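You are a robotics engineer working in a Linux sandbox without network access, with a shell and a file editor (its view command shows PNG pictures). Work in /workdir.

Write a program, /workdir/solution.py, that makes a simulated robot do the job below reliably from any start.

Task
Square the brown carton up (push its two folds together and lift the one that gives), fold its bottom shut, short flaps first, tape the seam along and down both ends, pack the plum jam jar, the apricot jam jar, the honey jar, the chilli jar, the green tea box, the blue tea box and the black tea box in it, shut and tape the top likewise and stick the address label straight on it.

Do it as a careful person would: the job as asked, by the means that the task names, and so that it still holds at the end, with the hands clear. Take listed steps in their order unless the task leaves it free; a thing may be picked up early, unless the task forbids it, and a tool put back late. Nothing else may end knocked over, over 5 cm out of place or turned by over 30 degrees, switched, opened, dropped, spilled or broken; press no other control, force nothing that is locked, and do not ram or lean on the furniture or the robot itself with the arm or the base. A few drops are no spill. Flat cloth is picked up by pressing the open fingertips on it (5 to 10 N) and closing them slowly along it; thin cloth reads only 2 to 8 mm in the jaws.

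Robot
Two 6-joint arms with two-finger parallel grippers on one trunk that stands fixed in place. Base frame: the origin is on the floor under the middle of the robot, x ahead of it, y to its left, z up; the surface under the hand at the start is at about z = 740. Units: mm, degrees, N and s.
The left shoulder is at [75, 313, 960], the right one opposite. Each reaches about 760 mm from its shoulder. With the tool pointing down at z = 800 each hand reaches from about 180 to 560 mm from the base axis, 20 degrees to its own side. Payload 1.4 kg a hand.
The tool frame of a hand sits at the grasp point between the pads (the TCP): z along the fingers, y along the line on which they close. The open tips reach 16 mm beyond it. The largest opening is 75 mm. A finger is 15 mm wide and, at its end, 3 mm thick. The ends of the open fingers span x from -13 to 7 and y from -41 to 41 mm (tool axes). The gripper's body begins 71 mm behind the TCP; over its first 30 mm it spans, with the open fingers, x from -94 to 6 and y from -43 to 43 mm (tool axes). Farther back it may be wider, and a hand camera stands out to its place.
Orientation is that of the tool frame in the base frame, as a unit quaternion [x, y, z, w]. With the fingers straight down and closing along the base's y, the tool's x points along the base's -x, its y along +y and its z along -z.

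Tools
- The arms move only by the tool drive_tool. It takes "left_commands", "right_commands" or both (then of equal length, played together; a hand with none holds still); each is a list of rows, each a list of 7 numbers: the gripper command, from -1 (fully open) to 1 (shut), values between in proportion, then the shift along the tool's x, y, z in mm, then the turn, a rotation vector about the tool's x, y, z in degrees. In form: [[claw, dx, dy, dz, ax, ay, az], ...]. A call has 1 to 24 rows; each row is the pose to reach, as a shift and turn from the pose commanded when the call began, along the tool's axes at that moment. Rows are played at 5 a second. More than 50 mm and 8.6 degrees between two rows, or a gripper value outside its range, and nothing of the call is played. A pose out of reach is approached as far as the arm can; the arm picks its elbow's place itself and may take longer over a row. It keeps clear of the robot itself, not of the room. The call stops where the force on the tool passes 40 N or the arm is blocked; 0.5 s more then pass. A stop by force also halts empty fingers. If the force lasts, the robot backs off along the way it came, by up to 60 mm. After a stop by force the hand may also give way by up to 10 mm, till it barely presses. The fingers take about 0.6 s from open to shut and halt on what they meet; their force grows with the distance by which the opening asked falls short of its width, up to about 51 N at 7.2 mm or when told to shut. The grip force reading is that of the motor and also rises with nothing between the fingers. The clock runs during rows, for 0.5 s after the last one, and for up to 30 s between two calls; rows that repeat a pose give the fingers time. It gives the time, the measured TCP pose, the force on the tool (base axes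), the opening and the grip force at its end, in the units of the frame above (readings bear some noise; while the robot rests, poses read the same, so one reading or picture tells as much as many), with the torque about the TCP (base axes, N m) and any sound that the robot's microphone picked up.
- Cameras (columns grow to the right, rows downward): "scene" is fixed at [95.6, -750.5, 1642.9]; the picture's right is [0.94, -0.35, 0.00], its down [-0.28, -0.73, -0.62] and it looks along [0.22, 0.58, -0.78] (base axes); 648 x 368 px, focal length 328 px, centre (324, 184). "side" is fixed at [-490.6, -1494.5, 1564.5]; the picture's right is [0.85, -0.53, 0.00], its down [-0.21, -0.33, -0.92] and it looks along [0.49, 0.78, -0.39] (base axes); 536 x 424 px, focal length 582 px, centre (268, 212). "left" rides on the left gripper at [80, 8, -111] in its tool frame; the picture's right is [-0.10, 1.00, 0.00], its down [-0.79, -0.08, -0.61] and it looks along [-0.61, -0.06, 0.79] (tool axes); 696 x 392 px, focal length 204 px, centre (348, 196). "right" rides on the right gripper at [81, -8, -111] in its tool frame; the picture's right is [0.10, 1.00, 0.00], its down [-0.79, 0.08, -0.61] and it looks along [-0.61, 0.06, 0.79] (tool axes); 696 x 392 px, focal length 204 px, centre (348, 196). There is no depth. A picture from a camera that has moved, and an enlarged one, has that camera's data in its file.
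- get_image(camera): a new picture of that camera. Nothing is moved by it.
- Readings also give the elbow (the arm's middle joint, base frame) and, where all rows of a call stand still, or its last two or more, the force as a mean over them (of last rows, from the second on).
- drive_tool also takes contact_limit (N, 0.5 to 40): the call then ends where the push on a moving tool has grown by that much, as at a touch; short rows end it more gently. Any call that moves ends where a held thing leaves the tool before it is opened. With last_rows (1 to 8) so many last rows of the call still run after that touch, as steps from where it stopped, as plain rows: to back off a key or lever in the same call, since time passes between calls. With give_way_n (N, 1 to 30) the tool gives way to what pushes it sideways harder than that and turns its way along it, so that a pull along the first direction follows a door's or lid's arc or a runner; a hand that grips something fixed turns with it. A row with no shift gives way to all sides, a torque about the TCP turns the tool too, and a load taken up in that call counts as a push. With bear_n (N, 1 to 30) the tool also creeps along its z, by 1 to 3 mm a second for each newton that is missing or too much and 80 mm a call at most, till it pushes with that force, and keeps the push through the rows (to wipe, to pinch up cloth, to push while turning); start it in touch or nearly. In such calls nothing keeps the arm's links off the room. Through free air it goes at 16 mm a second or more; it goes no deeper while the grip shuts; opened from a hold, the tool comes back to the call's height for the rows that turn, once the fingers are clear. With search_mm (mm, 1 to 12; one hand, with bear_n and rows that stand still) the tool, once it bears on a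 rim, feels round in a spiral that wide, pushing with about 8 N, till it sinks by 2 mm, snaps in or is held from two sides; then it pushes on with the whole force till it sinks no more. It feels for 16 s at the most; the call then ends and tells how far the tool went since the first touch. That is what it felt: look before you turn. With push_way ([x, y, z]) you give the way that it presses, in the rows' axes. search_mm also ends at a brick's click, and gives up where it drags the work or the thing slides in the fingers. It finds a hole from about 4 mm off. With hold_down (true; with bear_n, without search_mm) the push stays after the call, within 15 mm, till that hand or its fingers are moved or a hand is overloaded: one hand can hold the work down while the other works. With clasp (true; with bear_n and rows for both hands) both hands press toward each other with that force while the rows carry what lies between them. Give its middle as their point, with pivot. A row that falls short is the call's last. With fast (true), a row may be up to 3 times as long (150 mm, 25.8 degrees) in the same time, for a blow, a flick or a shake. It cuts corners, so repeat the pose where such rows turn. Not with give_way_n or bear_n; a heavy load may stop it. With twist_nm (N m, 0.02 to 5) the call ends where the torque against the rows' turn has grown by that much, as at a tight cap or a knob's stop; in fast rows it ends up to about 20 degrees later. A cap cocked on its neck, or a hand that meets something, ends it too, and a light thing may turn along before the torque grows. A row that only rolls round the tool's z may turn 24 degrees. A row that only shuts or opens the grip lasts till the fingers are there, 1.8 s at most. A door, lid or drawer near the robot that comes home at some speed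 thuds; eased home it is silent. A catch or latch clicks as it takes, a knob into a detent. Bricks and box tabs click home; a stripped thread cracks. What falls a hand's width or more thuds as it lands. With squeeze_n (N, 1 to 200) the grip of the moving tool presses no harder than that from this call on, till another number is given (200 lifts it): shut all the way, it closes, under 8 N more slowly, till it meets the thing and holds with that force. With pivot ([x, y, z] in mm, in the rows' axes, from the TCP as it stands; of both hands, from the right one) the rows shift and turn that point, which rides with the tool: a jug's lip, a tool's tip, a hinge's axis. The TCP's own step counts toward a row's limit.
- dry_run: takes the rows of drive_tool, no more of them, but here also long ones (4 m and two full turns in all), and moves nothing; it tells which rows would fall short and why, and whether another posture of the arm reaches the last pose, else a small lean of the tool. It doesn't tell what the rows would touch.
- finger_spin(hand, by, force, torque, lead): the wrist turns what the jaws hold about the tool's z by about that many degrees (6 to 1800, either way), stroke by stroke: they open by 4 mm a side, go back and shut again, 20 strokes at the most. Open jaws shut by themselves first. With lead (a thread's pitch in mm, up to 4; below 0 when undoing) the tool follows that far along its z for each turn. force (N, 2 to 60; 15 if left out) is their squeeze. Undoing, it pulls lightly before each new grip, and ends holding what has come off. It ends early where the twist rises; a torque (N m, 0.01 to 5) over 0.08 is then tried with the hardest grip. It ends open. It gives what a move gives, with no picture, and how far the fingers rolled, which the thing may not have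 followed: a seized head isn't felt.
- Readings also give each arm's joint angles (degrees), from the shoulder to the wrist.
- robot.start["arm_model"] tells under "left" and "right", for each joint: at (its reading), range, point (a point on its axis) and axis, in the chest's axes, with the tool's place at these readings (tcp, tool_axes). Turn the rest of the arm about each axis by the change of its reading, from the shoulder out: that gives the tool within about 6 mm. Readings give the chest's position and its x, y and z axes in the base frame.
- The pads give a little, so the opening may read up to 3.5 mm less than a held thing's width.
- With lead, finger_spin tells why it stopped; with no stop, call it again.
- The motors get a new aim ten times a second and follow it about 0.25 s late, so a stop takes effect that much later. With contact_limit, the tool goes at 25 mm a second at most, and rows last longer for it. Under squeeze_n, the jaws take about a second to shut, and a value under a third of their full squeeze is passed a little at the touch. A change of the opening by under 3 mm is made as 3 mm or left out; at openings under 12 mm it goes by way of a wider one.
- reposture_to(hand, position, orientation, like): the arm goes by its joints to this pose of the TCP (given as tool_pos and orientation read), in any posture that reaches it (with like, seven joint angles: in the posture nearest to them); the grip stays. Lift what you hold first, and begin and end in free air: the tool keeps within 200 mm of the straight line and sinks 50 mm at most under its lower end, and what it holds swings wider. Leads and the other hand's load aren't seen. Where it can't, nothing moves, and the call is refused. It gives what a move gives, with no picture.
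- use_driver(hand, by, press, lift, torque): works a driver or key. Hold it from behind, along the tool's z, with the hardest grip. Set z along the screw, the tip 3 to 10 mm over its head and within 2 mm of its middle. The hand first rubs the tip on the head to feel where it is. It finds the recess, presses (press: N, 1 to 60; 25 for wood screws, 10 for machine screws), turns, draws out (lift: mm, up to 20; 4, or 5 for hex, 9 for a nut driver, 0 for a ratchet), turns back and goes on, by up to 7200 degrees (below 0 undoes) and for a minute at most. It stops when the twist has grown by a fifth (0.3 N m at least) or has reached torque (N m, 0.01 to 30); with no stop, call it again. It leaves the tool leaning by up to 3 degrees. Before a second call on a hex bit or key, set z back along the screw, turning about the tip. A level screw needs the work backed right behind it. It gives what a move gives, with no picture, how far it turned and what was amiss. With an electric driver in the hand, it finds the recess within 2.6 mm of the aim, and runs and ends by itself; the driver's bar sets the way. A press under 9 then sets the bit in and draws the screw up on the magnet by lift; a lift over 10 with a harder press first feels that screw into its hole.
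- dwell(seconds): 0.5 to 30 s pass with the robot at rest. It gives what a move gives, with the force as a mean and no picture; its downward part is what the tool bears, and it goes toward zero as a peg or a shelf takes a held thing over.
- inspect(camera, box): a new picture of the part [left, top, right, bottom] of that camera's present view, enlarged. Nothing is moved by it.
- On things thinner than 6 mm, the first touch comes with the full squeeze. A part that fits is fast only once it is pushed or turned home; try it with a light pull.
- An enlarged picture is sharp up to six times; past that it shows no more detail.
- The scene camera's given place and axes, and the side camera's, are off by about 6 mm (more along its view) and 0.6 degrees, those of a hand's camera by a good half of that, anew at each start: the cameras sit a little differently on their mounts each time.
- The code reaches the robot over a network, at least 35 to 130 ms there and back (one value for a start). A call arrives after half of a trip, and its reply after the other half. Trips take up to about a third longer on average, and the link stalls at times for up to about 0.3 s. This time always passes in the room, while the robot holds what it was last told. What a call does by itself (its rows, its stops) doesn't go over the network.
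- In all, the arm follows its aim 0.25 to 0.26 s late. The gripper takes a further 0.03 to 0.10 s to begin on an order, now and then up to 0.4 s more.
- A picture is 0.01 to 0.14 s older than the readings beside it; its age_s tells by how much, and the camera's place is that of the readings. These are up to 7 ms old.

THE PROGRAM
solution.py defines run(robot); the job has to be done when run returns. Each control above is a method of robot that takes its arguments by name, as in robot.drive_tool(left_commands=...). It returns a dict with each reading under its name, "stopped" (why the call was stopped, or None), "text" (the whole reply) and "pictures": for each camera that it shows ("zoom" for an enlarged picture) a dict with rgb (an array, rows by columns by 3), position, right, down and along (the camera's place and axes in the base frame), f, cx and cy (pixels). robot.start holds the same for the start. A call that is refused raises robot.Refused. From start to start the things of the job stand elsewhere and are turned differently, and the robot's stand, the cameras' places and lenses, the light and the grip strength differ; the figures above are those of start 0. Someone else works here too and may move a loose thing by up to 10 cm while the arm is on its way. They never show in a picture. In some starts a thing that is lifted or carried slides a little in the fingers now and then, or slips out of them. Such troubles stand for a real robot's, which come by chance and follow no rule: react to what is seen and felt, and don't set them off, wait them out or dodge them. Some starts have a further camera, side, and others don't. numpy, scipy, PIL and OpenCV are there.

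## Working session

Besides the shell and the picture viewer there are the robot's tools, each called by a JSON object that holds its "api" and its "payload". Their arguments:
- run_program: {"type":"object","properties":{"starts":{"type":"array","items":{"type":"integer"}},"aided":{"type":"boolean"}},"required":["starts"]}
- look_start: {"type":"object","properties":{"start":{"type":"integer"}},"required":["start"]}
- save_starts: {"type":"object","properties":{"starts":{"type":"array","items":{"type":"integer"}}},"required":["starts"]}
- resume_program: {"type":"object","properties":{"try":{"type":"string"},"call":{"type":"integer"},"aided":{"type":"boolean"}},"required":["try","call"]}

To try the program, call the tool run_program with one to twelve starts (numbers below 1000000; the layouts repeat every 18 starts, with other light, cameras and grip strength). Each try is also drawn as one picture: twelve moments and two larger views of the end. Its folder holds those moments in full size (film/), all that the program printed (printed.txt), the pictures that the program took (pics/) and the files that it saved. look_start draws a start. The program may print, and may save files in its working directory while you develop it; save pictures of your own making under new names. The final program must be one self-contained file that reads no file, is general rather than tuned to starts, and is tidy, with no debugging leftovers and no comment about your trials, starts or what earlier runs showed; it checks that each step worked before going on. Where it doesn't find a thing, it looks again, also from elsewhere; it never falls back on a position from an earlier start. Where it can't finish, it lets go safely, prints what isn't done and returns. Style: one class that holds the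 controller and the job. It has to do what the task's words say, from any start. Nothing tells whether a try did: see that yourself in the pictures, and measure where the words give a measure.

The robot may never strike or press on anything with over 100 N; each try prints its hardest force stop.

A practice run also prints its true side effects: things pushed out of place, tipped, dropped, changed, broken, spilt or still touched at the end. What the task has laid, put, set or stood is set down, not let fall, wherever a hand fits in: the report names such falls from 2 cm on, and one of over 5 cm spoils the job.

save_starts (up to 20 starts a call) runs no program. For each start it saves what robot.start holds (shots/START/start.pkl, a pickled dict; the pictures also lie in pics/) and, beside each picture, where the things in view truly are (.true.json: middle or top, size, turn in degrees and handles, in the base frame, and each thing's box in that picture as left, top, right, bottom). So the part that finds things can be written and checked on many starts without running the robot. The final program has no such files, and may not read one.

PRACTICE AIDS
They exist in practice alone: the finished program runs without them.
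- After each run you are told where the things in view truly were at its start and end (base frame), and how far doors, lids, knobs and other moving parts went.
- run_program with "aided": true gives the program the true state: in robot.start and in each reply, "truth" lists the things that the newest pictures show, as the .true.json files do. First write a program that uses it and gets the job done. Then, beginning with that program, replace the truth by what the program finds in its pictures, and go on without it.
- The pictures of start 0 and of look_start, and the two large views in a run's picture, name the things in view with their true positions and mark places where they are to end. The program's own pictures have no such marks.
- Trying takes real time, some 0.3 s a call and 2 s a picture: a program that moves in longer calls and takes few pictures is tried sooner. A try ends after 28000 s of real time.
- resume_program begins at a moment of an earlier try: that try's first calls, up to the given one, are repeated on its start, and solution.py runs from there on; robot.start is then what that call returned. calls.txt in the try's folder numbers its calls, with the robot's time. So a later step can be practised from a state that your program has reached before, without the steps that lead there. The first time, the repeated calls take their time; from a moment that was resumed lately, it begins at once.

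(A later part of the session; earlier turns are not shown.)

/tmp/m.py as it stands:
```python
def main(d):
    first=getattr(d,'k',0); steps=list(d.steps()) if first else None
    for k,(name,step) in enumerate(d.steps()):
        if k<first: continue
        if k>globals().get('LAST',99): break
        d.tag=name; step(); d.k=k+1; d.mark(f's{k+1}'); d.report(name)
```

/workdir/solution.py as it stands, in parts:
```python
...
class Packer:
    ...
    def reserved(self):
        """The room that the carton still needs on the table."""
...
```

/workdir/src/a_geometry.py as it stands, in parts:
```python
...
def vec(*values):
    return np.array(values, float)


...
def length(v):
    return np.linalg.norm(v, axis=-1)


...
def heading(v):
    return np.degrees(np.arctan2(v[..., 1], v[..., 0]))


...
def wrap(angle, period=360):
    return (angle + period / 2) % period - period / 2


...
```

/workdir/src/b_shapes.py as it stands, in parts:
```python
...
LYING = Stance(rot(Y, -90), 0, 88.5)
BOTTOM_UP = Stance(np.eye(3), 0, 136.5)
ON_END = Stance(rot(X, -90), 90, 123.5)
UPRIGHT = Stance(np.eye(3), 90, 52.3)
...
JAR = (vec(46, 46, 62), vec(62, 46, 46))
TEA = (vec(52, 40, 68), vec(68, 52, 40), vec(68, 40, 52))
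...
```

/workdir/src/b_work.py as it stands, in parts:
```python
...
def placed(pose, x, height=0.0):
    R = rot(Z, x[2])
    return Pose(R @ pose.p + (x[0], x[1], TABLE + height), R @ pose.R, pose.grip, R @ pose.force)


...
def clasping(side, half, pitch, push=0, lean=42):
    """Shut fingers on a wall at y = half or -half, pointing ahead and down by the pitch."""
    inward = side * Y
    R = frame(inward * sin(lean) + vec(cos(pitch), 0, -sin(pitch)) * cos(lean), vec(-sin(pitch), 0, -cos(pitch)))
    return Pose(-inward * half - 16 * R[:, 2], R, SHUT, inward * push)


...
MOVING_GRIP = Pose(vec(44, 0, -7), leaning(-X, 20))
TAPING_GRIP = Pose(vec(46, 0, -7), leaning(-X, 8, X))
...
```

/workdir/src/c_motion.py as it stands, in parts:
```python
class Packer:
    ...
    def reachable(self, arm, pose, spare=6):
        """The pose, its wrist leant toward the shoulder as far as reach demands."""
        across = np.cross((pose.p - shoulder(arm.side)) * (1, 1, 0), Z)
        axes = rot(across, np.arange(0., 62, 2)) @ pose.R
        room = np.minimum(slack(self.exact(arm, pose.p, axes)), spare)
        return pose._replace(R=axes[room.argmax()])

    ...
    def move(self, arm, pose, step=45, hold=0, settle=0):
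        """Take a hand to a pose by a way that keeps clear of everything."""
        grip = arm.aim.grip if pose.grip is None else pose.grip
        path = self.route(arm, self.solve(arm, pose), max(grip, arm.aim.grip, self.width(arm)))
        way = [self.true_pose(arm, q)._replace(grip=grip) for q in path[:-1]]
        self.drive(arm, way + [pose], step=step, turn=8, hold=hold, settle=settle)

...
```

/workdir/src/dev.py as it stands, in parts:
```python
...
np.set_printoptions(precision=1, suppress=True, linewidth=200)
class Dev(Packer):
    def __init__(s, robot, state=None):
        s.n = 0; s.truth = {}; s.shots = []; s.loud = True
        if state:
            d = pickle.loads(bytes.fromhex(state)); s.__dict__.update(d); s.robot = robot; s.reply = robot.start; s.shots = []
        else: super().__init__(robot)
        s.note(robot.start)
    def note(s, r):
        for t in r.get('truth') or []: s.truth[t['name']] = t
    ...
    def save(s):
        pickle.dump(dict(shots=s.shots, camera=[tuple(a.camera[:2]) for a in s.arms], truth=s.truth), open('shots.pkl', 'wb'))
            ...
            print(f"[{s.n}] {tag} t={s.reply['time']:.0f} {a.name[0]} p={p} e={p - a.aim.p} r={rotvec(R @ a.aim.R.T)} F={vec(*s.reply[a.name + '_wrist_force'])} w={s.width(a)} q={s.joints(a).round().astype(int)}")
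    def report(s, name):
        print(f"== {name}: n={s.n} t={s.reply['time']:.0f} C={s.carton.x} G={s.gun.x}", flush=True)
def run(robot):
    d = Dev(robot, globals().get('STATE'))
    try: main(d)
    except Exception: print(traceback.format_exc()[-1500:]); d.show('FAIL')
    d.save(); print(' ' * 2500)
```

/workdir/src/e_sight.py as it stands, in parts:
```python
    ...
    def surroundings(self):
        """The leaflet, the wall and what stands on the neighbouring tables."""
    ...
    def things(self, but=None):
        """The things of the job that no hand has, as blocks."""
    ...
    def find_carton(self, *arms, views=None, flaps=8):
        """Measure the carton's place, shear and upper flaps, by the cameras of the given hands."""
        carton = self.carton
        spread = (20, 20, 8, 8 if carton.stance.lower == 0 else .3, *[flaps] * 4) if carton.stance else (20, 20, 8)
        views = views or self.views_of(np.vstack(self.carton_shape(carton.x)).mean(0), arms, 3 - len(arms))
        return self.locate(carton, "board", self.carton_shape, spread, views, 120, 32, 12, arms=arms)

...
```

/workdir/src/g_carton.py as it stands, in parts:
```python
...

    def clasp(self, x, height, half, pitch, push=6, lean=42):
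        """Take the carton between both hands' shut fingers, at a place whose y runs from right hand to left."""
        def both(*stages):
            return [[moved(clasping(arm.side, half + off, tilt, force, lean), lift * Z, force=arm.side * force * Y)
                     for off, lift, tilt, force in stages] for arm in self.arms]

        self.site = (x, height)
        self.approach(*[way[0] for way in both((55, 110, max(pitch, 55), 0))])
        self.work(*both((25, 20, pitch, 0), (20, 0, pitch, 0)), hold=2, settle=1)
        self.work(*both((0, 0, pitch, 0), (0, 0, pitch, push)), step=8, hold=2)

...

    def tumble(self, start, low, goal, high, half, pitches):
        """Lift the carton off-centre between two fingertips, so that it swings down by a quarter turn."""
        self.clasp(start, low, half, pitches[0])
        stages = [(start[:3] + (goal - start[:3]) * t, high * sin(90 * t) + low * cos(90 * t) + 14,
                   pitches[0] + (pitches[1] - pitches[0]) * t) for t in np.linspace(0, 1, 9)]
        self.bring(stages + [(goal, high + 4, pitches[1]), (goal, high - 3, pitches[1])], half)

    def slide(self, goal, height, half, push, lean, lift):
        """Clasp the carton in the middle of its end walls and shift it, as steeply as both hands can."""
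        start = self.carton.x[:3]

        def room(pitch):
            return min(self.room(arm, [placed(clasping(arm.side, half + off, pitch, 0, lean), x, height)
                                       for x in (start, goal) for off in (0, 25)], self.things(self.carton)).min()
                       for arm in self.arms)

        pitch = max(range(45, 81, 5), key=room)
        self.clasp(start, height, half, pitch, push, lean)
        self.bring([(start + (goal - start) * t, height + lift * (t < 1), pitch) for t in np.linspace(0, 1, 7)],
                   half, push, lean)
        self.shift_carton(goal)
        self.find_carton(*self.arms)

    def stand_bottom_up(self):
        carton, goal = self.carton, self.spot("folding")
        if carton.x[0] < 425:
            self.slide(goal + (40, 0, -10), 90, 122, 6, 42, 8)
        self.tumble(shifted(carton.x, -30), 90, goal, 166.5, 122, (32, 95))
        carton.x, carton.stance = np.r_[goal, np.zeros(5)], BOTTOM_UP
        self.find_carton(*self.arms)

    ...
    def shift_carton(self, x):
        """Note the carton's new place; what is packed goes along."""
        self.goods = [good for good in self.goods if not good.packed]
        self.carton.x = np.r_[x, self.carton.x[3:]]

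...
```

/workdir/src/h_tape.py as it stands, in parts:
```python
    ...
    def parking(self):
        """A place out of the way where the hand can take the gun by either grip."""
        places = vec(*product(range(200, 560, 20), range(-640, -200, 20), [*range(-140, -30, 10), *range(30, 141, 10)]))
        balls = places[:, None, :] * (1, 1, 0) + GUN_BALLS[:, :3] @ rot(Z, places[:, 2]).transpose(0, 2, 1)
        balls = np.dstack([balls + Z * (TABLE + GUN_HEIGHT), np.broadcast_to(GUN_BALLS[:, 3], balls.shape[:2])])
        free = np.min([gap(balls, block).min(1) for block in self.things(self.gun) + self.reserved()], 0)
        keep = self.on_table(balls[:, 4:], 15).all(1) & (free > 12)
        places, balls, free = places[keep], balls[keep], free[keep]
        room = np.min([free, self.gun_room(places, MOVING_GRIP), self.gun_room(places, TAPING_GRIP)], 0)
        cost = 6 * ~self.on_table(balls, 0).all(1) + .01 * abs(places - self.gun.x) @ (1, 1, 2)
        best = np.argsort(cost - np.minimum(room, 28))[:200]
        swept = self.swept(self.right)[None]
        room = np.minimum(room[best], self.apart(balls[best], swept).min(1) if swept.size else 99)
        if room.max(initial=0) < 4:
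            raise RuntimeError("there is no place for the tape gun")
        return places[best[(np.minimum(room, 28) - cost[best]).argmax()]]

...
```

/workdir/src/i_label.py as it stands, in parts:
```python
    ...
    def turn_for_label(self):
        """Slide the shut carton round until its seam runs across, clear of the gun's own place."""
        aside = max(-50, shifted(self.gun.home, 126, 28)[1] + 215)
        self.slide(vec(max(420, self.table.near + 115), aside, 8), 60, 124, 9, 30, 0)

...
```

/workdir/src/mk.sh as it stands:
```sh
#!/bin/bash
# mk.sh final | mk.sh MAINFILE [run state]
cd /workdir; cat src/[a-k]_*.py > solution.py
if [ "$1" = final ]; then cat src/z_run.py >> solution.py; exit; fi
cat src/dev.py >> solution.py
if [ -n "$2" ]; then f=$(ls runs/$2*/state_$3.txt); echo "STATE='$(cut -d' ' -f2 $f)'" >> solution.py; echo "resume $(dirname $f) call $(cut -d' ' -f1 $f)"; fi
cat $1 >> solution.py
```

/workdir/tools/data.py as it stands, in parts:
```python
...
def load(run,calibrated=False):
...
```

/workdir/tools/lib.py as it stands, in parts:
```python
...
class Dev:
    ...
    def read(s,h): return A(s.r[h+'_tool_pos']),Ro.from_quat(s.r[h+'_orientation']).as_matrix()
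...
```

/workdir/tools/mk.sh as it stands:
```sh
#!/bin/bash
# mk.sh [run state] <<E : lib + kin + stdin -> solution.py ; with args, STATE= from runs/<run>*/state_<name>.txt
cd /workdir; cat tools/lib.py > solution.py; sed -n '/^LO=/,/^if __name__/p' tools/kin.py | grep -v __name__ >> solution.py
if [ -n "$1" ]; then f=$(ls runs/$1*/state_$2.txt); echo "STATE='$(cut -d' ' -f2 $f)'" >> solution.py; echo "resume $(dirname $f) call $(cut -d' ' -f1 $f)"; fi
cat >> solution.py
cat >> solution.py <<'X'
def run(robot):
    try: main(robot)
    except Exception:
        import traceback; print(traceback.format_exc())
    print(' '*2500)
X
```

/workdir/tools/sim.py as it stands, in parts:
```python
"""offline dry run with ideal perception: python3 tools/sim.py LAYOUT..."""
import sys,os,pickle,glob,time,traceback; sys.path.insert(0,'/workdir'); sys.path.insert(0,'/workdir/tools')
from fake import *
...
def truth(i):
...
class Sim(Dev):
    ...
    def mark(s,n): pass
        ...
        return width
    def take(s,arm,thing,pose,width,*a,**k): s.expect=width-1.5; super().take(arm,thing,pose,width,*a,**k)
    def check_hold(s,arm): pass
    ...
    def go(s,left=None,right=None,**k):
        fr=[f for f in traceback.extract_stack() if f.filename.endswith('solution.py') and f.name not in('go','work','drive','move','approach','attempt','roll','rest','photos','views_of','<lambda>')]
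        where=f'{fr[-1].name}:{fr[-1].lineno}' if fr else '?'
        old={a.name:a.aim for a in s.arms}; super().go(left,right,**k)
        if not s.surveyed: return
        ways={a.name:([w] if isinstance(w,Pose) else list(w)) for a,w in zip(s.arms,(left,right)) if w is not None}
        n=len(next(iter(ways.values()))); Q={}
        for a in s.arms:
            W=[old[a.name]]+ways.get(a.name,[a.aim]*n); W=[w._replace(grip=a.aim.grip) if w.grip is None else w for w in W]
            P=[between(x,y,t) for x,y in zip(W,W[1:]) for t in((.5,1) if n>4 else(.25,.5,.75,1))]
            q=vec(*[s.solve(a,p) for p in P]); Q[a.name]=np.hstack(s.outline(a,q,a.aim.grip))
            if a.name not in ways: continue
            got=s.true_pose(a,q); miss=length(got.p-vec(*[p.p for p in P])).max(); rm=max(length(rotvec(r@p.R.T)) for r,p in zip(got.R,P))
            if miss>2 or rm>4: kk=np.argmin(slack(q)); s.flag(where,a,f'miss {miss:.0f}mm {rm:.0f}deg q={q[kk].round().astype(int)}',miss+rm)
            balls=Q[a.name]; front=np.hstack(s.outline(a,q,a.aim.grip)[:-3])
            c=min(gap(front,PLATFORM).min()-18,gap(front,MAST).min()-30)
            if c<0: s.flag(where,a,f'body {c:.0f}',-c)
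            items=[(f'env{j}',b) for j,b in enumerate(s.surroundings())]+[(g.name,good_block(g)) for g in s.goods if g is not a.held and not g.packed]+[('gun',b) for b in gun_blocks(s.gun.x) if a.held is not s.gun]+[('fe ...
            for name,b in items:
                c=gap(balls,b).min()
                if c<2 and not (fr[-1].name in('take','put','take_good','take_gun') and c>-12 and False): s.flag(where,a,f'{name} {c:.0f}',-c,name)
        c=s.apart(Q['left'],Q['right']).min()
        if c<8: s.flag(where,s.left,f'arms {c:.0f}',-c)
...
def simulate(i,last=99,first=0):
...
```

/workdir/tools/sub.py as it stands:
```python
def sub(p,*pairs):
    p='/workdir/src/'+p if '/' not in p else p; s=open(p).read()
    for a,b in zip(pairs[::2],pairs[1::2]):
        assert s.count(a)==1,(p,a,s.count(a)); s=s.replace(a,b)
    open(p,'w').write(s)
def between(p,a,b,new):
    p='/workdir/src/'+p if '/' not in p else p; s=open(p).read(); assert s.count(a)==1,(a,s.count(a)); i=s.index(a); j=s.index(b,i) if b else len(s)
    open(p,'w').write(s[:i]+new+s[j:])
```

```bash
cd /workdir; python3 - <<'E'
import sys; sys.path.insert(0,'/workdir/tools')
from sub import *
between('g_carton.py','    def clasp(self','    def tumble','''    def clasped(self, x, height, half, pitch, lean, push=0):
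        """Both hands' poses on two walls, at a place whose y runs from the right hand to the left."""
        return [placed(clasping(arm.side, half, each, push, lean), x, height)
                for arm, each in zip(self.arms, np.broadcast_to(pitch, 2))]

    def clasp(self, x, height, half, pitch, lean, push):
        """Take the carton between both hands' shut fingers."""
        left, right = self.clasped(x, height + 110, half + 45, np.maximum(pitch, 55), lean)
        self.move(self.right, self.reachable(self.right, right))
        self.move(self.left, self.reachable(self.left, left))
        self.go(*zip(*[self.clasped(x, height + lift, half + off, pitch, lean) for lift, off in ((20, 25), (0, 20))]),
                hold=2, settle=1)
        self.go(*zip(*[self.clasped(x, height, half, pitch, lean, force) for force in (0, push)]), step=8, hold=2)

    def bring(self, stages, half, lean, push):
        """Lead the clasped carton through (place, height, pitch) stages, then let go of it."""
        self.go(*zip(*[self.clasped(x, height, half, pitch, lean, push) for x, height, pitch in stages]),
                step=12, turn=3.5, hold=1)
        x, height, pitch = stages[-1]
        self.go(*zip(*[self.clasped(x, height, half + off, pitch, lean) for off in (0, 25)]), step=10)
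        self.go(*self.clasped(x, height + 60, half + 70, np.minimum(pitch, 72), lean))

''')
sub('g_carton.py','self.clasp(start, low, half, pitches[0])','self.clasp(start, low, half, pitches[0], 42, 6)',
'(goal, high - 3, pitches[1])], half)','(goal, high - 3, pitches[1])], half, 42, 6)')
between('g_carton.py','    def slide(self','        self.shift_carton(goal)\n        self.find_carton(*self.arms)\n\n    def stand','''    def slide(self, goal, height, half, lean, push, lift):
        """Clasp the carton in the middle of its end walls and shift it, each hand at its roomiest pitch."""
        start = self.carton.x[:3]

        def room(arm, pitch):
            poses = [placed(clasping(arm.side, half + off, pitch, 0, lean), x, height)
                     for x in (start, goal) for off in (0, 25)]
            return self.room(arm, poses, self.things(self.carton)).min()

        pitch = [max(range(45, 86, 5), key=lambda each: room(arm, each)) for arm in self.arms]
        self.clasp(start, height, half, pitch, lean, push)
        self.bring([(start + (goal - start) * t, height + lift * (t < 1), pitch) for t in np.linspace(0, 1, 7)],
                   half, lean, push)
''')
sub('g_carton.py','90, 122, 6, 42, 8)','90, 122, 42, 6, 8)')
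sub('i_label.py','aside, 8), 60, 124, 9, 30, 0)','aside, 2), 60, 124, 30, 9, 0)')
sub('h_tape.py','for block in self.things(self.gun) + self.reserved()], 0)','for block in self.surroundings() + self.things(self.gun) + self.reserved()], 0)')
sub('/workdir/tools/sim.py',"if c<2 and not (fr[-1].name in('take','put','take_good','take_gun') and c>-12 and False)","if c<2 and not (fr[-1].name=='put' and name==getattr(s,'was',None))",
"s.expect=width-1.5;","s.expect=width-1.5; s.was=thing.name;")
E
src/mk.sh /tmp/m.py; timeout 550 python3 tools/sim.py 0 1 2 4 | sed 's/crease_short_flaps:[0-9]* r miss[^;]*; //g; s/fold_bottom:[0-9]* l miss 3mm 5deg.*//' | grep -v ': $'
```

```text
layout 0 {'near': 220, 'middle': -150} C [ 363.3 -123.4   16. ] G [ 356. -427.    8.] L [ 339. -589.   -1.]
   gun [ 356. -427.    8.] -> [ 540. -420.  -80.]
   aside black tea box [ 574.    5. -152.] -> [520. 340. 250.]
   aside plum jam jar [339. 149. -44.] -> [380. 380. 160.]
   aside green tea box [ 441.  155. -108.] -> [280. 420. 100.]
   aside blue tea box [619. 256.  93.] -> [540. 280. 250.]
   gun [ 540. -420.  -80.] -> [ 356. -427.    8.]
 total 1234 calls 453
layout 1 {'near': 165, 'middle': 55} C [362.6  85.    0. ] G [ 283. -229.    0.] L [ 413. -355.    0.]
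   gun [ 283. -229.    0.] -> [ 540. -460.   50.]
   aside green tea box [ 472.  347. -115.] -> [360. 440. 100.]
   aside black tea box [352. 324.  82.] -> [320. 580. 120.]
   gun [ 540. -460.   50.] -> [ 283. -229.    0.]
 total 1207 calls 434
layout 2 {'near': 265, 'middle': 0} C [462.6  35.    0. ] G [ 383. -279.    0.] L [ 513. -405.    0.]
   gun [ 383. -279.    0.] -> [ 380. -320.  -90.]
   aside black tea box [541. 305.  89.] -> [460. 560. 330.]
   aside chilli jar [461. 327. 172.] -> [480. 380.  80.]
   aside honey jar [637. 310. -25.] -> [540. 300.  80.]
   aside green tea box [ 546.  477. -180.] -> [500. 480. 100.]
   gun [ 380. -320.  -90.] -> [ 383. -279.    0.]
 total 1229 calls 445
layout 4 {'near': 215, 'middle': -45} C [385.3 -20.8  23. ] G [ 333. -310.    4.] L [ 576. -469.  -19.]
   gun [ 333. -310.    4.] -> [ 420. -460.   40.]
   aside green tea box [581. 392.  -6.] -> [520. 400. 100.]
   gun [ 420. -460.   40.] -> [ 333. -310.    4.]
 total 1170 calls 420
```

```bash
cd /workdir; python3 - <<'E'
import sys; sys.path.insert(0,'/workdir/tools')
from sub import *
between('dev.py','    def report(s','def run(robot)','''    def report(s, name):
        print(f"== {name}: n={s.n} t={s.reply['time']:.0f} shots={len(s.shots)}", flush=True)
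    def true_carton(s):
        T = s.truth; c = lambda k: vec(*T[('brown carton ' + k).strip()]['centre'])
        try:
            m = (c('') + c('back wall')) / 2; u = c('left wall') - c('right wall')
            now = {k[13:].replace(' flap', '').replace('bottom', 'b').replace('top', 't').replace(' ', '')[:1] + k.split()[-2][0]: round(t['now']) for k, t in T.items() if k.endswith('flap')}
            return f"true {m.round()} yaw {wrap(heading(u) - 90, 180):.0f} wall {T['brown carton left wall']['now']:.0f} " + ' '.join(f'{k}{v}' for k, v in sorted(now.items(), key=lambda kv: kv[0][::-1]))
        except KeyError: return ''
    def locate(s, thing, *a, **k):
        was = thing.x; r = super().locate(thing, *a, **k); T = s.truth; t = ''
        if thing is s.gun and 'red tape gun' in T: t = f"true {T['red tape gun']['handles'][0]} {T['red tape gun']['yaw']}"
        if thing is s.label and 'address label' in T: t = f"true {T['address label']['centre']} {T['address label']['yaw'] + 90}"
        if thing is s.carton: t = s.true_carton()
        print(f"  [{s.n}|{len(s.shots)}] {thing.name[4:]} {r.x.round().astype(int)} d={(r.x - was)[:3].round().astype(int)} s={r.support:.2f} {t}")
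        return r
    def true_good(s, x):
        G = [(length(vec(*t['centre'][:2]) - x[:2]), k, t) for k, t in s.truth.items() if k.endswith((' jar', 'tea box'))]
        if not G: return ''
        _, k, t = min(G, key=lambda g: g[0]); return f"{k.split()[0]} e={(x[:2] - t['centre'][:2]).round()} z={t['centre'][2]:.0f}" + (f" yaw e={wrap(x[2] - t['yaw'], 180):.0f}" if 'tea' in k else '') + (f" tilt {t['tilt']}" if t['tilt'] else '')
    def check_good(s, good, views):
        was = good.x; super().check_good(good, views); print(f"  [{s.n}|{len(s.shots)}] good {good.look} {good.x.round()} d={(good.x - was)[:2].round()} {s.true_good(good.x)}")
    def survey(s):
        super().survey(); print('  table', vars(s.table), 'carton', s.carton.x, '|', '; '.join(s.true_good(g.x) for g in s.goods))
        for a in s.arms: print('  ', a.errors)
''')
E
src/mk.sh /tmp/m.py; python3 -c "import solution"
```

```text
(no output)
```

{"api": "run_program", "payload": {"starts": [51,38], "aided": true}}

```text
start 51: the program ran to its end; ended at 161 s after 79 calls; force stops 0; side effects: none; picture: runs/064_start51/film.png
truly, at the start (base frame, mm): plum jam jar middle [343.0, 237.0, 771.0], turned -158.0 degrees; brown carton inside top [418.0, 70.0, 828.0], turned -90.0 degrees; apricot jam jar middle [340.0, 377.0, 771.0], turned 73.0 degrees; honey jar middle [478.0, 342.0, 771.0], turned -95.0 degrees; chilli jar middle [429.0, 412.0, 771.0], turned 163.0 degrees; green tea box middle [541.0, 331.0, 774.0], turned 80.0 degrees; blue tea box middle [631.0, 294.0, 774.0], turned 121.0 degrees; black tea box middle [644.0, 83.0, 774.0], turned -38.0 degrees; address label middle [513.0, -455.0, 815.0], turned -90.0 degrees; red tape gun middle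 [477.0, -312.0, 769.0], turned 0.0 degrees; label feeder middle [539.0, -455.0, 777.0], turned -90.0 degrees; brown carton left bottom flap middle [373.0, 105.0, 749.0], turned to 0.0 degrees (shut 90.0, open 0.0); brown carton left wall middle [463.0, 105.0, 749.0], turned to 2.0 degrees (shut 90.0, open 0.0); brown carton right bottom flap middle [373.0, -135.0, 745.0], turned to -0.0 degrees (shut 90.0, open 0.0); brown carton front bottom flap middle [369.0, 70.0, 742.0], turned to 0.0 degrees (shut 90.0, open 0.0); brown carton back bottom flap middle [369.0, -100.0, 752.0], turned to 0.0 degrees (shut 90.0, open 0.0)
truly, at the end (base frame, mm): brown carton middle [463.0, 70.0, 742.0], turned -90.0 degrees; plum jam jar middle [343.0, 237.0, 771.0], turned -158.0 degrees; brown carton inside top [418.0, 70.0, 828.0], turned -90.0 degrees; apricot jam jar middle [340.0, 377.0, 771.0], turned 73.0 degrees; honey jar middle [478.0, 342.0, 771.0], turned -95.0 degrees; chilli jar middle [429.0, 412.0, 771.0], turned 163.0 degrees; green tea box middle [541.0, 331.0, 774.0], turned 80.0 degrees; blue tea box middle [631.0, 294.0, 774.0], turned 121.0 degrees; black tea box middle [644.0, 83.0, 774.0], turned -38.0 degrees; address label middle [513.0, -455.0, 815.0], turned -90.0 degrees; red tape gun middle [477.0, -312.0, 769.0], turned 0.0 degrees; brown carton right bottom flap middle [373.0, -135.0, 745.0], turned to -0.0 degrees (shut 90.0, open 0.0); brown carton left bottom flap middle [373.0, 105.0, 749.0], turned to 0.0 degrees (shut 90.0, open 0.0); brown carton back bottom flap middle [369.0, -100.0, 752.0], turned to 0.0 degrees (shut 90.0, open 0.0); brown carton right wall middle [463.0, -135.0, 745.0], turned to 2.0 degrees (shut 90.0, open 0.0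); label feeder middle [539.0, -455.0, 777.0], turned -90.0 degrees
truly, parts that move: brown carton left bottom flap turns from 90 (shut) to 0 (open) degrees: 0 at the start, 0 to 0 on the way, 0 at the end; brown carton left wall turns from 90 (shut) to 0 (open) degrees: 2 at the start, 2 to 2 on the way, 2 at the end; brown carton right bottom flap turns from 90 (shut) to 0 (open) degrees: -0 at the start, -0 to -0 on the way, -0 at the end; brown carton front bottom flap turns from 90 (shut) to 0 (open) degrees: 0 at the start, 0 to 0 on the way, 0 at the end; brown carton back bottom flap turns from 90 (shut) to 0 (open) degrees: 0 at the start, 0 to 0 on the way, 0 at the end; brown carton right wall turns from 90 (shut) to 0 (open) degrees: 2 at the start, 2 to 2 on the way, 2 at the end; brown carton back wall turns from 90 (shut) to 0 (open) degrees: 178 at the start, 178 to 178 on the way, 178 at the end; brown carton back top flap turns from 90 (shut) to 0 (open) degrees: 0 at the start, 0 to 0 on the way, 0 at the end

start 38: the program ran to its end; ended at 139 s after 74 calls; force stops 0; side effects: none; picture: runs/064_start38/film.png
truly, at the start (base frame, mm): brown carton middle [463.0, 120.0, 742.0], turned -90.0 degrees; plum jam jar middle [420.0, 466.0, 771.0], turned -136.0 degrees; brown carton inside top [418.0, 120.0, 828.0], turned -90.0 degrees; apricot jam jar middle [299.0, 348.0, 771.0], turned 68.0 degrees; honey jar middle [637.0, 310.0, 771.0], turned -25.0 degrees; chilli jar middle [461.0, 327.0, 771.0], turned 172.0 degrees; green tea box middle [546.0, 477.0, 774.0], turned -180.0 degrees; blue tea box middle [309.0, 432.0, 774.0], turned -3.0 degrees; black tea box middle [541.0, 305.0, 774.0], turned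 89.0 degrees; address label middle [513.0, -405.0, 815.0], turned -90.0 degrees; brown carton back bottom flap middle [369.0, -50.0, 752.0], turned to 0.0 degrees (shut 90.0, open 0.0); brown carton front bottom flap middle [369.0, 120.0, 742.0], turned to 0.0 degrees (shut 90.0, open 0.0); brown carton left bottom flap middle [373.0, 155.0, 749.0], turned to 0.0 degrees (shut 90.0, open 0.0); brown carton right bottom flap middle [373.0, -85.0, 745.0], turned to -0.0 degrees (shut 90.0, open 0.0); brown carton back wall middle [463.0, -50.0, 752.0], turned to 178.0 degrees (shut 90.0, open 0.0); brown carton left wall middle [463.0, 155.0, 749.0], turned to 2.0 degrees (shut 90.0, open 0.0)
truly, at the end (base frame, mm): brown carton middle [463.0, 120.0, 742.0], turned -90.0 degrees; plum jam jar middle [420.0, 466.0, 771.0], turned -136.0 degrees; brown carton inside top [418.0, 120.0, 828.0], turned -90.0 degrees; apricot jam jar middle [299.0, 348.0, 771.0], turned 68.0 degrees; honey jar middle [637.0, 310.0, 771.0], turned -25.0 degrees; chilli jar middle [461.0, 327.0, 771.0], turned 172.0 degrees; green tea box middle [546.0, 477.0, 774.0], turned -180.0 degrees; blue tea box middle [309.0, 432.0, 774.0], turned -3.0 degrees; black tea box middle [541.0, 305.0, 774.0], turned 89.0 degrees; address label middle [513.0, -405.0, 815.0], turned -90.0 degrees; brown carton left bottom flap middle [373.0, 155.0, 749.0], turned to 0.0 degrees (shut 90.0, open 0.0); red tape gun middle [477.0, -262.0, 769.0], turned 0.0 degrees; brown carton front bottom flap middle [369.0, 120.0, 742.0], turned to 0.0 degrees (shut 90.0, open 0.0); label feeder middle [539.0, -405.0, 777.0], turned -90.0 degrees; brown carton left wall middle [463.0, 155.0, 749.0], turned to 2.0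 degrees (shut 90.0, open 0.0); brown carton right bottom flap middle [373.0, -85.0, 745.0], turned to -0.0 degrees (shut 90.0, open 0.0)
truly, parts that move: brown carton back bottom flap turns from 90 (shut) to 0 (open) degrees: 0 at the start, 0 to 0 on the way, 0 at the end; brown carton front bottom flap turns from 90 (shut) to 0 (open) degrees: 0 at the start, 0 to 0 on the way, 0 at the end; brown carton left bottom flap turns from 90 (shut) to 0 (open) degrees: 0 at the start, 0 to 0 on the way, 0 at the end; brown carton right bottom flap turns from 90 (shut) to 0 (open) degrees: -0 at the start, -0 to -0 on the way, -0 at the end; brown carton back wall turns from 90 (shut) to 0 (open) degrees: 178 at the start, 178 to 178 on the way, 178 at the end; brown carton left wall turns from 90 (shut) to 0 (open) degrees: 2 at the start, 2 to 2 on the way, 2 at the end; brown carton left top flap turns from 90 (shut) to 0 (open) degrees: 0 at the start, 0 to 0 on the way, 0 at the end; brown carton right wall turns from 90 (shut) to 0 (open) degrees: 2 at the start, 2 to 2 on the way, 2 at the end
```

```bash
cd /workdir; cat > tools/p.sh <<'E'
#!/bin/bash
# p.sh RUN [lines] : printed output of all starts of a run
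for R in /workdir/runs/$1*; do echo "--- $(basename $R)"; grep -v '^ *$' $R/printed.txt | grep -v '^ *[~^]*$' | grep -E "${G:-.}" | cut -c1-${W:-230} | tail -${2:-40}; done
E
chmod +x tools/p.sh; tools/p.sh 064
```

```text
--- 064_start38
  [74|33] tape gun [ 381 -279   -1] d=[-64 116  -1] s=0.68 true [383.0, -279.0, 769.0] 0.0
  [74|33] label [ 509 -404    1] d=[64 -9  1] s=0.77 true [513.0, -405.0, 815.0] 0.0
  table {'near': np.float64(265.0), 'middle': np.float64(5.0)} carton [463.1  37.6   0.7] | plum e=[-6.  1.] z=771; chilli e=[-2.  1.] z=771; apricot e=[-3. -0.] z=771; honey e=[-6.  3.] z=771; green e=[-6.  3.] z=774 yaw e=-1; bl
   [-0.2 -1.   0.5  1.7  1.7 -2.3  7.4 -5.4  0.3 -0.2  1.6  0.7 -0.2  0.5 -0. ]
   [-0.1 -0.2  0.3 -2.8  0.6  0.4 -8.8  3.4  6.8  2.2  0.9 -0.9  0.  -0.1 -0. ]
Traceback (most recent call last):
  File "solution.py", line 1811, in run
    try: main(d)
  File "solution.py", line 1819, in main
    d.tag=name; step(); d.k=k+1; d.mark(f's{k+1}'); d.report(name)
  File "solution.py", line 1777, in mark
    open(f'state_{name}.txt', 'w').write(f'{s.n} ' + pickle.dumps(d).hex())
_pickle.PicklingError: Can't pickle <class '<run_path>.Pose'>: import of module '<run_path>' failed
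[74] FAIL t=139 l p=[ 294.2  321.  1019.9] e=[-0.8  1.  -0.1] r=[ 0.1 -0.2 -0. ] F=[1.  1.6 0.6] w=0.0 q=[ -6  -8 102  74  87  -4]
[74] FAIL t=139 r p=[ 293.  -319.8 1019.2] e=[-2.   0.2 -0.8] r=[ 0.2  0.3 -0.1] F=[0.6 0.7 1.2] w=0.0 q=[ -5  -5 101  77  88  -5]
--- 064_start51
  [79|33] tape gun [ 378 -328   -1] d=[-62 117  -1] s=0.80 true [383.0, -329.0, 769.0] 0.0
  [79|33] label [ 505 -455    0] d=[ 65 -10   0] s=0.95 true [513.0, -455.0, 815.0] 0.0
  table {'near': np.float64(260.0), 'middle': np.float64(-45.0)} carton [456.6 -14.6   0.3] | plum e=[-4. -1.] z=771; apricot e=[-6.  2.] z=771; chilli e=[-7.  1.] z=771; honey e=[-8.  2.] z=771; green e=[-8.  2.] z=774 yaw e=-1; 
   [-0.5  0.2 -0.3  4.1 -1.  -3.8 10.4  2.   2.3 -2.1 -1.7  2.1 -0.  -0.   0.1]
   [-0.3 -0.7  0.1 -0.9 -0.8  3.4 -8.8 -2.7  2.6  2.  -1.2 -3.4 -0.   0.1  0.1]
Traceback (most recent call last):
  File "solution.py", line 1811, in run
    try: main(d)
  File "solution.py", line 1819, in main
    d.tag=name; step(); d.k=k+1; d.mark(f's{k+1}'); d.report(name)
  File "solution.py", line 1777, in mark
    open(f'state_{name}.txt', 'w').write(f'{s.n} ' + pickle.dumps(d).hex())
_pickle.PicklingError: Can't pickle <class '<run_path>.Pose'>: import of module '<run_path>' failed
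[79] FAIL t=161 l p=[ 295.5  320.1 1020.7] e=[0.5 0.1 0.7] r=[ 0.  -0.5  0.2] F=[1.1 0.6 1. ] w=0.0 q=[ -4 -10 104  71  90  -1]
[79] FAIL t=161 r p=[ 293.  -319.7 1019.3] e=[-2.   0.3 -0.7] r=[ 0.4  0.3 -0.6] F=[ 0.7 -0.1  0.6] w=0.0 q=[ -4  -5 100  76  90  -7]
```

```bash
cd /workdir; python3 - <<'E'
import sys; sys.path.insert(0,'/workdir/tools')
from sub import *
sub('dev.py','class Dev(Packer):','''import io
CONST = [LYING, BOTTOM_UP, ON_END, UPRIGHT, *JAR, *TEA, MOVING_GRIP, TAPING_GRIP]
class Pk(pickle.Pickler):
    def persistent_id(s, o):
        for k, c in enumerate(CONST):
            if o is c: return k
        if isinstance(o, Pose): return ('Pose', tuple(o))
        if isinstance(o, Block): return ('Block', tuple(o))
class Un(pickle.Unpickler):
    def persistent_load(s, i): return CONST[i] if isinstance(i, int) else globals()[i[0]](*i[1])
def dumps(o): b = io.BytesIO(); Pk(b).dump(o); return b.getvalue()
class Dev(Packer):''','d = pickle.loads(bytes.fromhex(state))','d = Un(io.BytesIO(bytes.fromhex(state))).load()','pickle.dumps(d).hex()','dumps(d).hex()')
E
src/mk.sh /tmp/m.py; cd /tmp; python3 - <<'E'
import sys; sys.path.insert(0,'/workdir/tools')
from sim import *
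d=simulate(2,3); d.k=4; Dev.mark(d,'x'); e=Dev(d.robot,open('state_x.txt').read().split()[1]); print(e.carton.stance is BOTTOM_UP, e.left.aim.p, e.arms[0] is e.left, e.goods[0].size is JAR[0]); e.save()
E
```

```text
layout 2 {'near': 265, 'middle': 0} C [462.6  35.    0. ] G [ 383. -279.    0.] L [ 513. -405.    0.]
   gun [ 383. -279.    0.] -> [ 380. -320.  -90.]
   aside black tea box [541. 305.  89.] -> [460. 560. 330.]
   aside chilli jar [461. 327. 172.] -> [480. 380.  80.]
 3 folding the bottom t=438 cpu=1: crease_short_flaps:1473 r miss 4mm 10deg q=[-6 24 67 86 61 78]; crease_short_flaps:1474 r miss 3mm 7deg q=[-5 30 69 86 62 75]; fold_bottom:1530 l miss 3mm 5deg q=[ 40 -15 160 -42  78  58]
 total 438 calls 116
True [368.8 -21.3 945.1] True True
```

{"api": "run_program", "payload": {"starts": [51,38], "aided": true}}

```text
start 51: the program ran to its end; ended at 867 s after 407 calls; force stops 0; side effects: parcel jam is still touched; picture: runs/065_start51/film.png
truly, at the start (base frame, mm): plum jam jar middle [343.0, 237.0, 771.0], turned -158.0 degrees; brown carton inside top [418.0, 70.0, 828.0], turned -90.0 degrees; apricot jam jar middle [340.0, 377.0, 771.0], turned 73.0 degrees; honey jar middle [478.0, 342.0, 771.0], turned -95.0 degrees; chilli jar middle [429.0, 412.0, 771.0], turned 163.0 degrees; green tea box middle [541.0, 331.0, 774.0], turned 80.0 degrees; blue tea box middle [631.0, 294.0, 774.0], turned 121.0 degrees; black tea box middle [644.0, 83.0, 774.0], turned -38.0 degrees; address label middle [513.0, -455.0, 815.0], turned -90.0 degrees; red tape gun middle [477.0, -312.0, 769.0], turned 0.0 degrees; label feeder middle [539.0, -455.0, 777.0], turned -90.0 degrees; brown carton left bottom flap middle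 [373.0, 105.0, 749.0], turned to 0.0 degrees (shut 90.0, open 0.0); brown carton left wall middle [463.0, 105.0, 749.0], turned to 2.0 degrees (shut 90.0, open 0.0); brown carton right bottom flap middle [373.0, -135.0, 745.0], turned to -0.0 degrees (shut 90.0, open 0.0); brown carton front bottom flap middle [369.0, 70.0, 742.0], turned to 0.0 degrees (shut 90.0, open 0.0); brown carton back bottom flap middle [369.0, -100.0, 752.0], turned to 0.0 degrees (shut 90.0, open 0.0)
truly, at the end (base frame, mm): brown carton middle [342.0, -42.0, 792.0], turned 140.0 degrees; plum jam jar middle [433.0, 19.0, 1012.0], turned -134.0 degrees; brown carton inside top [398.0, 24.0, 748.0], turned 140.0 degrees; apricot jam jar middle [477.0, 33.0, 778.0], turned -77.0 degrees; honey jar middle [478.0, 342.0, 771.0], turned -95.0 degrees; chilli jar middle [429.0, 412.0, 771.0], turned 163.0 degrees; green tea box middle [541.0, 331.0, 774.0], turned 80.0 degrees; blue tea box middle [631.0, 294.0, 774.0], turned 121.0 degrees; black tea box middle [527.0, 442.0, 774.0], turned -43.0 degrees; address label middle [513.0, -455.0, 815.0], turned -90.0 degrees; brown carton right top flap middle [304.0, 104.0, 882.0], turned to 0.4 degrees (shut 90.0, open 0.0); brown carton front top flap middle [342.0, -41.0, 886.0], turned to 1.1 degrees (shut 90.0, open 0.0); brown carton back top flap middle [451.0, 93.0, 886.0], turned to 0.1 degrees (shut 90.0, open 0.0); brown carton left top flap middle [489.0, -53.0, 882.0], turned to 0.1 degrees (shut 90.0, open 0.0); brown carton right wall middle [304.0, 105.0, 792.0], turned to 88.5 degrees (shut 90.0, open 0.0); brown carton back wall middle [451.0, 93.0, 792.0], turned to 91.5 degrees (shut 90.0, open 0.0)
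truly, parts that move: brown carton left bottom flap turns from 90 (shut) to 0 (open) degrees: 0 at the start, 0 to 125.4 on the way, 89.8 at the end; brown carton left wall turns from 90 (shut) to 0 (open) degrees: 2 at the start, 2 to 135 on the way, 88.5 at the end; brown carton right bottom flap turns from 90 (shut) to 0 (open) degrees: -0 at the start, -0.1 to 120.2 on the way, 89.9 at the end; brown carton front bottom flap turns from 90 (shut) to 0 (open) degrees: 0 at the start, -2.1 to 90.3 on the way, 90.1 at the end; brown carton back bottom flap turns from 90 (shut) to 0 (open) degrees: 0 at the start, -2.6 to 90.3 on the way, 90.1 at the end; brown carton right wall turns from 90 (shut) to 0 (open) degrees: 2 at the start, 2 to 135 on the way, 88.5 at the end; brown carton back wall turns from 90 (shut) to 0 (open) degrees: 178 at the start, 45 to 178 on the way, 91.5 at the end; brown carton back top flap turns from 90 (shut) to 0 (open) degrees: 0 at the start, -0.7 to 0.3 on the way, 0.1 at the end

start 38: the program ran to its end; ended at 580 s after 269 calls; force stops 0; side effects: parcel back bottom is still touched; parcel front bottom is still touched; picture: runs/065_start38/film.png
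truly, at the start (base frame, mm): brown carton middle [463.0, 120.0, 742.0], turned -90.0 degrees; plum jam jar middle [420.0, 466.0, 771.0], turned -136.0 degrees; brown carton inside top [418.0, 120.0, 828.0], turned -90.0 degrees; apricot jam jar middle [299.0, 348.0, 771.0], turned 68.0 degrees; honey jar middle [637.0, 310.0, 771.0], turned -25.0 degrees; chilli jar middle [461.0, 327.0, 771.0], turned 172.0 degrees; green tea box middle [546.0, 477.0, 774.0], turned -180.0 degrees; blue tea box middle [309.0, 432.0, 774.0], turned -3.0 degrees; black tea box middle [541.0, 305.0, 774.0], turned 89.0 degrees; address label middle [513.0, -405.0, 815.0], turned -90.0 degrees; brown carton back bottom flap middle [369.0, -50.0, 752.0], turned to 0.0 degrees (shut 90.0, open 0.0); brown carton front bottom flap middle [369.0, 120.0, 742.0], turned to 0.0 degrees (shut 90.0, open 0.0); brown carton left bottom flap middle [373.0, 155.0, 749.0], turned to 0.0 degrees (shut 90.0, open 0.0); brown carton right bottom flap middle [373.0, -85.0, 745.0], turned to -0.0 degrees (shut 90.0, open 0.0); brown carton back wall middle [463.0, -50.0, 752.0], turned to 178.0 degrees (shut 90.0, open 0.0); brown carton left wall middle [463.0, 155.0, 749.0], turned to 2.0 degrees (shut 90.0, open 0.0)
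truly, at the end (base frame, mm): brown carton middle [360.0, -127.0, 876.0], turned -35.0 degrees; plum jam jar middle [420.0, 466.0, 771.0], turned -136.0 degrees; brown carton inside top [411.0, -56.0, 921.0], turned -35.0 degrees; apricot jam jar middle [299.0, 348.0, 771.0], turned 68.0 degrees; honey jar middle [637.0, 310.0, 771.0], turned -25.0 degrees; chilli jar middle [483.0, 385.0, 771.0], turned 69.0 degrees; green tea box middle [546.0, 477.0, 774.0], turned -180.0 degrees; blue tea box middle [309.0, 432.0, 774.0], turned -3.0 degrees; black tea box middle [463.0, 552.0, 774.0], turned 147.0 degrees; address label middle [513.0, -405.0, 815.0], turned -90.0 degrees; brown carton left bottom flap middle [348.0, -13.0, 923.0], turned to 90.0 degrees (shut 90.0, open 0.0); brown carton front bottom flap middle [385.0, -92.0, 927.0], turned to 90.3 degrees (shut 90.0, open 0.0); brown carton back bottom flap middle [440.0, -24.0, 927.0], turned to 90.3 degrees (shut 90.0, open 0.0); brown carton left wall middle [314.0, 13.0, 876.0], turned to 88.1 degrees (shut 90.0, open 0.0); brown carton back wall middle [465.0, 11.0, 876.0], turned to 91.9 degrees (shut 90.0, open 0.0); brown carton right bottom flap middle [478.0, -102.0, 923.0], turned to 90.0 degrees (shut 90.0, open 0.0)
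truly, parts that move: brown carton back bottom flap turns from 90 (shut) to 0 (open) degrees: 0 at the start, -1.4 to 90.3 on the way, 90.3 at the end; brown carton front bottom flap turns from 90 (shut) to 0 (open) degrees: 0 at the start, 0 to 90.3 on the way, 90.3 at the end; brown carton left bottom flap turns from 90 (shut) to 0 (open) degrees: 0 at the start, 0 to 123.4 on the way, 90 at the end; brown carton right bottom flap turns from 90 (shut) to 0 (open) degrees: -0 at the start, -0.2 to 124.5 on the way, 90 at the end; brown carton back wall turns from 90 (shut) to 0 (open) degrees: 178 at the start, 45 to 178 on the way, 91.9 at the end; brown carton left wall turns from 90 (shut) to 0 (open) degrees: 2 at the start, 2 to 135 on the way, 88.1 at the end; brown carton left top flap turns from 90 (shut) to 0 (open) degrees: 0 at the start, 0 to 2.1 on the way, 1.2 at the end; brown carton right wall turns from 90 (shut) to 0 (open) degrees: 2 at the start, 2 to 135 on the way, 87.8 at the end
```

```bash
cd /workdir; tools/p.sh 065
```

```text
--- 065_start38
  [74|33] tape gun [ 380 -279   -1] d=[-65 116  -1] s=0.68 true [383.0, -279.0, 769.0] 0.0
  [74|33] label [ 509 -403    1] d=[64 -8  1] s=0.78 true [513.0, -405.0, 815.0] 0.0
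  table {'near': np.float64(265.0), 'middle': np.float64(5.0)} carton [462.5  38.    0.9] | plum e=[-6.  0.] z=771; chilli e=[-3.  2.] z=771; apricot e=[-3. -0.] z=771; honey e=[-7.  4.] z=771; green e=[-8.  4.] z=774 yaw e=-1; bl
   [-0.2 -1.   0.7  1.6  1.8 -2.1  7.8 -5.5  0.4 -0.1  1.8  0.1 -0.2  0.4 -0. ]
   [-0.  -0.4  0.4 -2.8  0.5  0.3 -9.1  3.4  5.8  2.1  1.2 -0.7  0.1 -0.1 -0. ]
== finding the things: n=74 t=140 shots=33
  [76|34] tape gun [ 386 -276    1] d=[6 3 2] s=0.83 true [383.0, -279.0, 769.0] 0.0
Trying again: the tape gun is not to be seen.
  [114|41] good black [538. 309.  93.] d=[0. 1.] black e=[-3.  4.] z=774 yaw e=4
  [129|42] good black [458. 555. 328.] d=[-2. -5.] black e=[-5.  3.] z=774 yaw e=1
  [131|43] good gold [456. 330.  -8.] d=[-2.  1.] chilli e=[-5.  3.] z=771
  [145|44] good gold [478. 387.  80.] d=[-2.  7.] chilli e=[-5.  2.] z=771
  [162|50] carton [463  39   1] d=[1 1 0] s=0.88 true [463.  35. 747.] yaw 0 wall 2 bb0 fb0 lb0 rb0 bt0 ft0 lt0 rt0
  [183|52] carton [478 -11   2   5  -3   0   0  -1] d=[ 14 -13   1] s=0.84 true [476. -13. 828.] yaw 1 wall 94 bb0 fb1 lb0 rb0 bt0 ft0 lt1 rt0
== squaring the carton up: n=183 t=367 shots=52
  [198|54] carton [417 -54  11  -1   0  -1   1   1] d=[2 1 1] s=0.74 true [417. -58. 876.] yaw 11 wall 88 bb0 fb1 lb0 rb0 bt0 ft0 lt1 rt0
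== standing it bottom up: n=198 t=400 shots=54
  [213|56] carton [420 -57  13   1  68  76   0   2] d=[ 3 -2  2] s=0.73 true [416. -56. 876.] yaw 12 wall 88 bb0 fb1 lb74 rb75 bt0 ft0 lt1 rt0
  [253|58] carton [413 -55  55  -2  91  88  92  94] d=[-12  10   1] s=0.90 true [412. -58. 876.] yaw 55 wall 88 bb90 fb90 lb90 rb90 bt0 ft0 lt1 rt0
== folding the bottom: n=253 t=541 shots=58
Traceback (most recent call last):
  File "solution.py", line 1822, in run
    try: main(d)
  File "solution.py", line 1830, in main
    d.tag=name; step(); d.k=k+1; d.mark(f's{k+1}'); d.report(name)
  File "solution.py", line 1737, in <lambda>
    yield "taping the bottom", lambda: self.tape(187)
  File "solution.py", line 1623, in tape
    self.take_gun(TAPING_GRIP)
  File "solution.py", line 1586, in take_gun
    self.find_gun([self.photo(arm)])
  File "solution.py", line 1087, in find_gun
    self.locate(self.gun, "red", gun_shape, (15, 15, 10), views, span, 176 if span > 150 else 32, 10)
  File "solution.py", line 1805, in locate
    was = thing.x; r = super().locate(thing, *a, **k); T = s.truth; t = ''
  File "solution.py", line 1076, in locate
    raise RuntimeError(f"{thing.name} is not to be seen")
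RuntimeError: the tape gun is not to be seen
[269] FAIL t=580 l p=[359.  -13.3 933.9] e=[ -9.8   8.  -11.2] r=[2.2 2.5 0.4] F=[-2.8  2.7 21.4] w=44.6 q=[ 49  10 111  17  97  12]
[269] FAIL t=580 r p=[ 256.4 -392.8  987.3] e=[ 0.1 -0.2  2.4] r=[-0.3 -0.4  0. ] F=[ 0.9 -0.5  1.3] w=0.0 q=[-17 -33 132  52  89 -46]
--- 065_start51
  [331|58] carton [386 -49  92   0  -2   2  -3  -1] d=[-29   1   2] s=0.74 true [391. -47. 792.] yaw -90 wall 88 bb90 fb90 lb90 rb90 bt0 ft1 lt0 rt0
== turning it upright: n=331 t=734 shots=58
  [347|60] carton [391  23  50   1   1   0   0   0] d=[ 1 -1  0] s=0.88 true [396.  26. 792.] yaw 50 wall 88 bb90 fb90 lb90 rb90 bt0 ft1 lt0 rt0
== sliding it to the goods: n=347 t=760 shots=60
  [351|62] good gold [331. 376.   4.] d=[-2.  0.] apricot e=[-9. -1.] z=771
  [358|63] carton [389  24  50   1   2   0   0   2] d=[-2  1  0] s=0.88 true [396.  26. 792.] yaw 50 wall 88 bb90 fb90 lb90 rb90 bt0 ft1 lt0 rt0
  [371|64] good gold [335. 234.  -0.] d=[-3.  2.] plum e=[-8. -3.] z=771
  [379|65] carton [389  24  50   1   2   0   1   2] d=[0 0 0] s=0.85 true [396.  26. 792.] yaw 50 wall 88 bb90 fb90 lb90 rb90 bt0 ft1 lt0 rt0
  ## 380 stopped in row 4 (left hand): the held thing left the tool; the commanded pose is now the measured one
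Trying again: stopped in row 4 (left hand): the held thing left the tool; the commanded pose is now the measured one.
  [393|69] good gold [364. 226.  -0.] d=[ 1. -4.] plum e=[-8. -2.] z=771
  [404|72] carton [389  24  50   1   1   0   2   0] d=[0 0 0] s=0.86 true [396.  26. 792.] yaw 50 wall 88 bb90 fb90 lb90 rb90 bt0 ft1 lt0 rt0
  ## 406 left hand out of reach, approached as far as the arm can: row 19 (row 19: the arm would meet the other arm; short by 7.0 mm and 1.0 degrees)
Trying again: left hand out of reach, approached as far as the arm can: row 19 (row 19: the arm would meet the other arm; short by 7.0 mm and 1.0 degrees).
  ## 407 left hand out of reach, approached as far as the arm can: row 1 (row 1: the arm would meet the other arm; short by 24.0 mm and 2.0 degrees)
nd(orders)
  File "solution.py", line 734, in send
    raise RuntimeError(reply["stopped"] or short[0])
RuntimeError: left hand out of reach, approached as far as the arm can: row 19 (row 19: the arm would meet the other arm; short by 7.0 mm and 1.0 degrees)
During handling of the above exception, another exception occurred:
Traceback (most recent call last):
  File "solution.py", line 1822, in run
    try: main(d)
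  File "solution.py", line 1830, in main
    d.tag=name; step(); d.k=k+1; d.mark(f's{k+1}'); d.report(name)
  File "solution.py", line 1336, in pack
    self.attempt(self.pack_next, [self.left])
  File "solution.py", line 1723, in attempt
    self.recover(arms)
  File "solution.py", line 1702, in recover
    self.drive(arm, self.reachable(arm, moved(backed(arm.aim, 25), 25 * Z)), step=15, hold=1)
  File "solution.py", line 776, in drive
    self.go(**{arm.name: way}, **options)
  File "solution.py", line 766, in go
    self.send(orders)
  File "solution.py", line 734, in send
    raise RuntimeError(reply["stopped"] or short[0])
RuntimeError: left hand out of reach, approached as far as the arm can: row 1 (row 1: the arm would meet the other arm; short by 24.0 mm and 2.0 degrees)
[407] FAIL t=867 l p=[ 416.7   20.4 1047.6] e=[0. 0. 0.] r=[0. 0. 0.] F=[-0.6 -0.6 -1.9] w=42.9 q=[33 25 59 74 91 91]
[407] FAIL t=867 r p=[ 311.1   37.3 1004.1] e=[-3.5 -3.8 -1.6] r=[-0.8 -0.7  0.1] F=[-1.5 -2.4 -1.5] w=0.0 q=[ 54  24  71  74 107  96]
```

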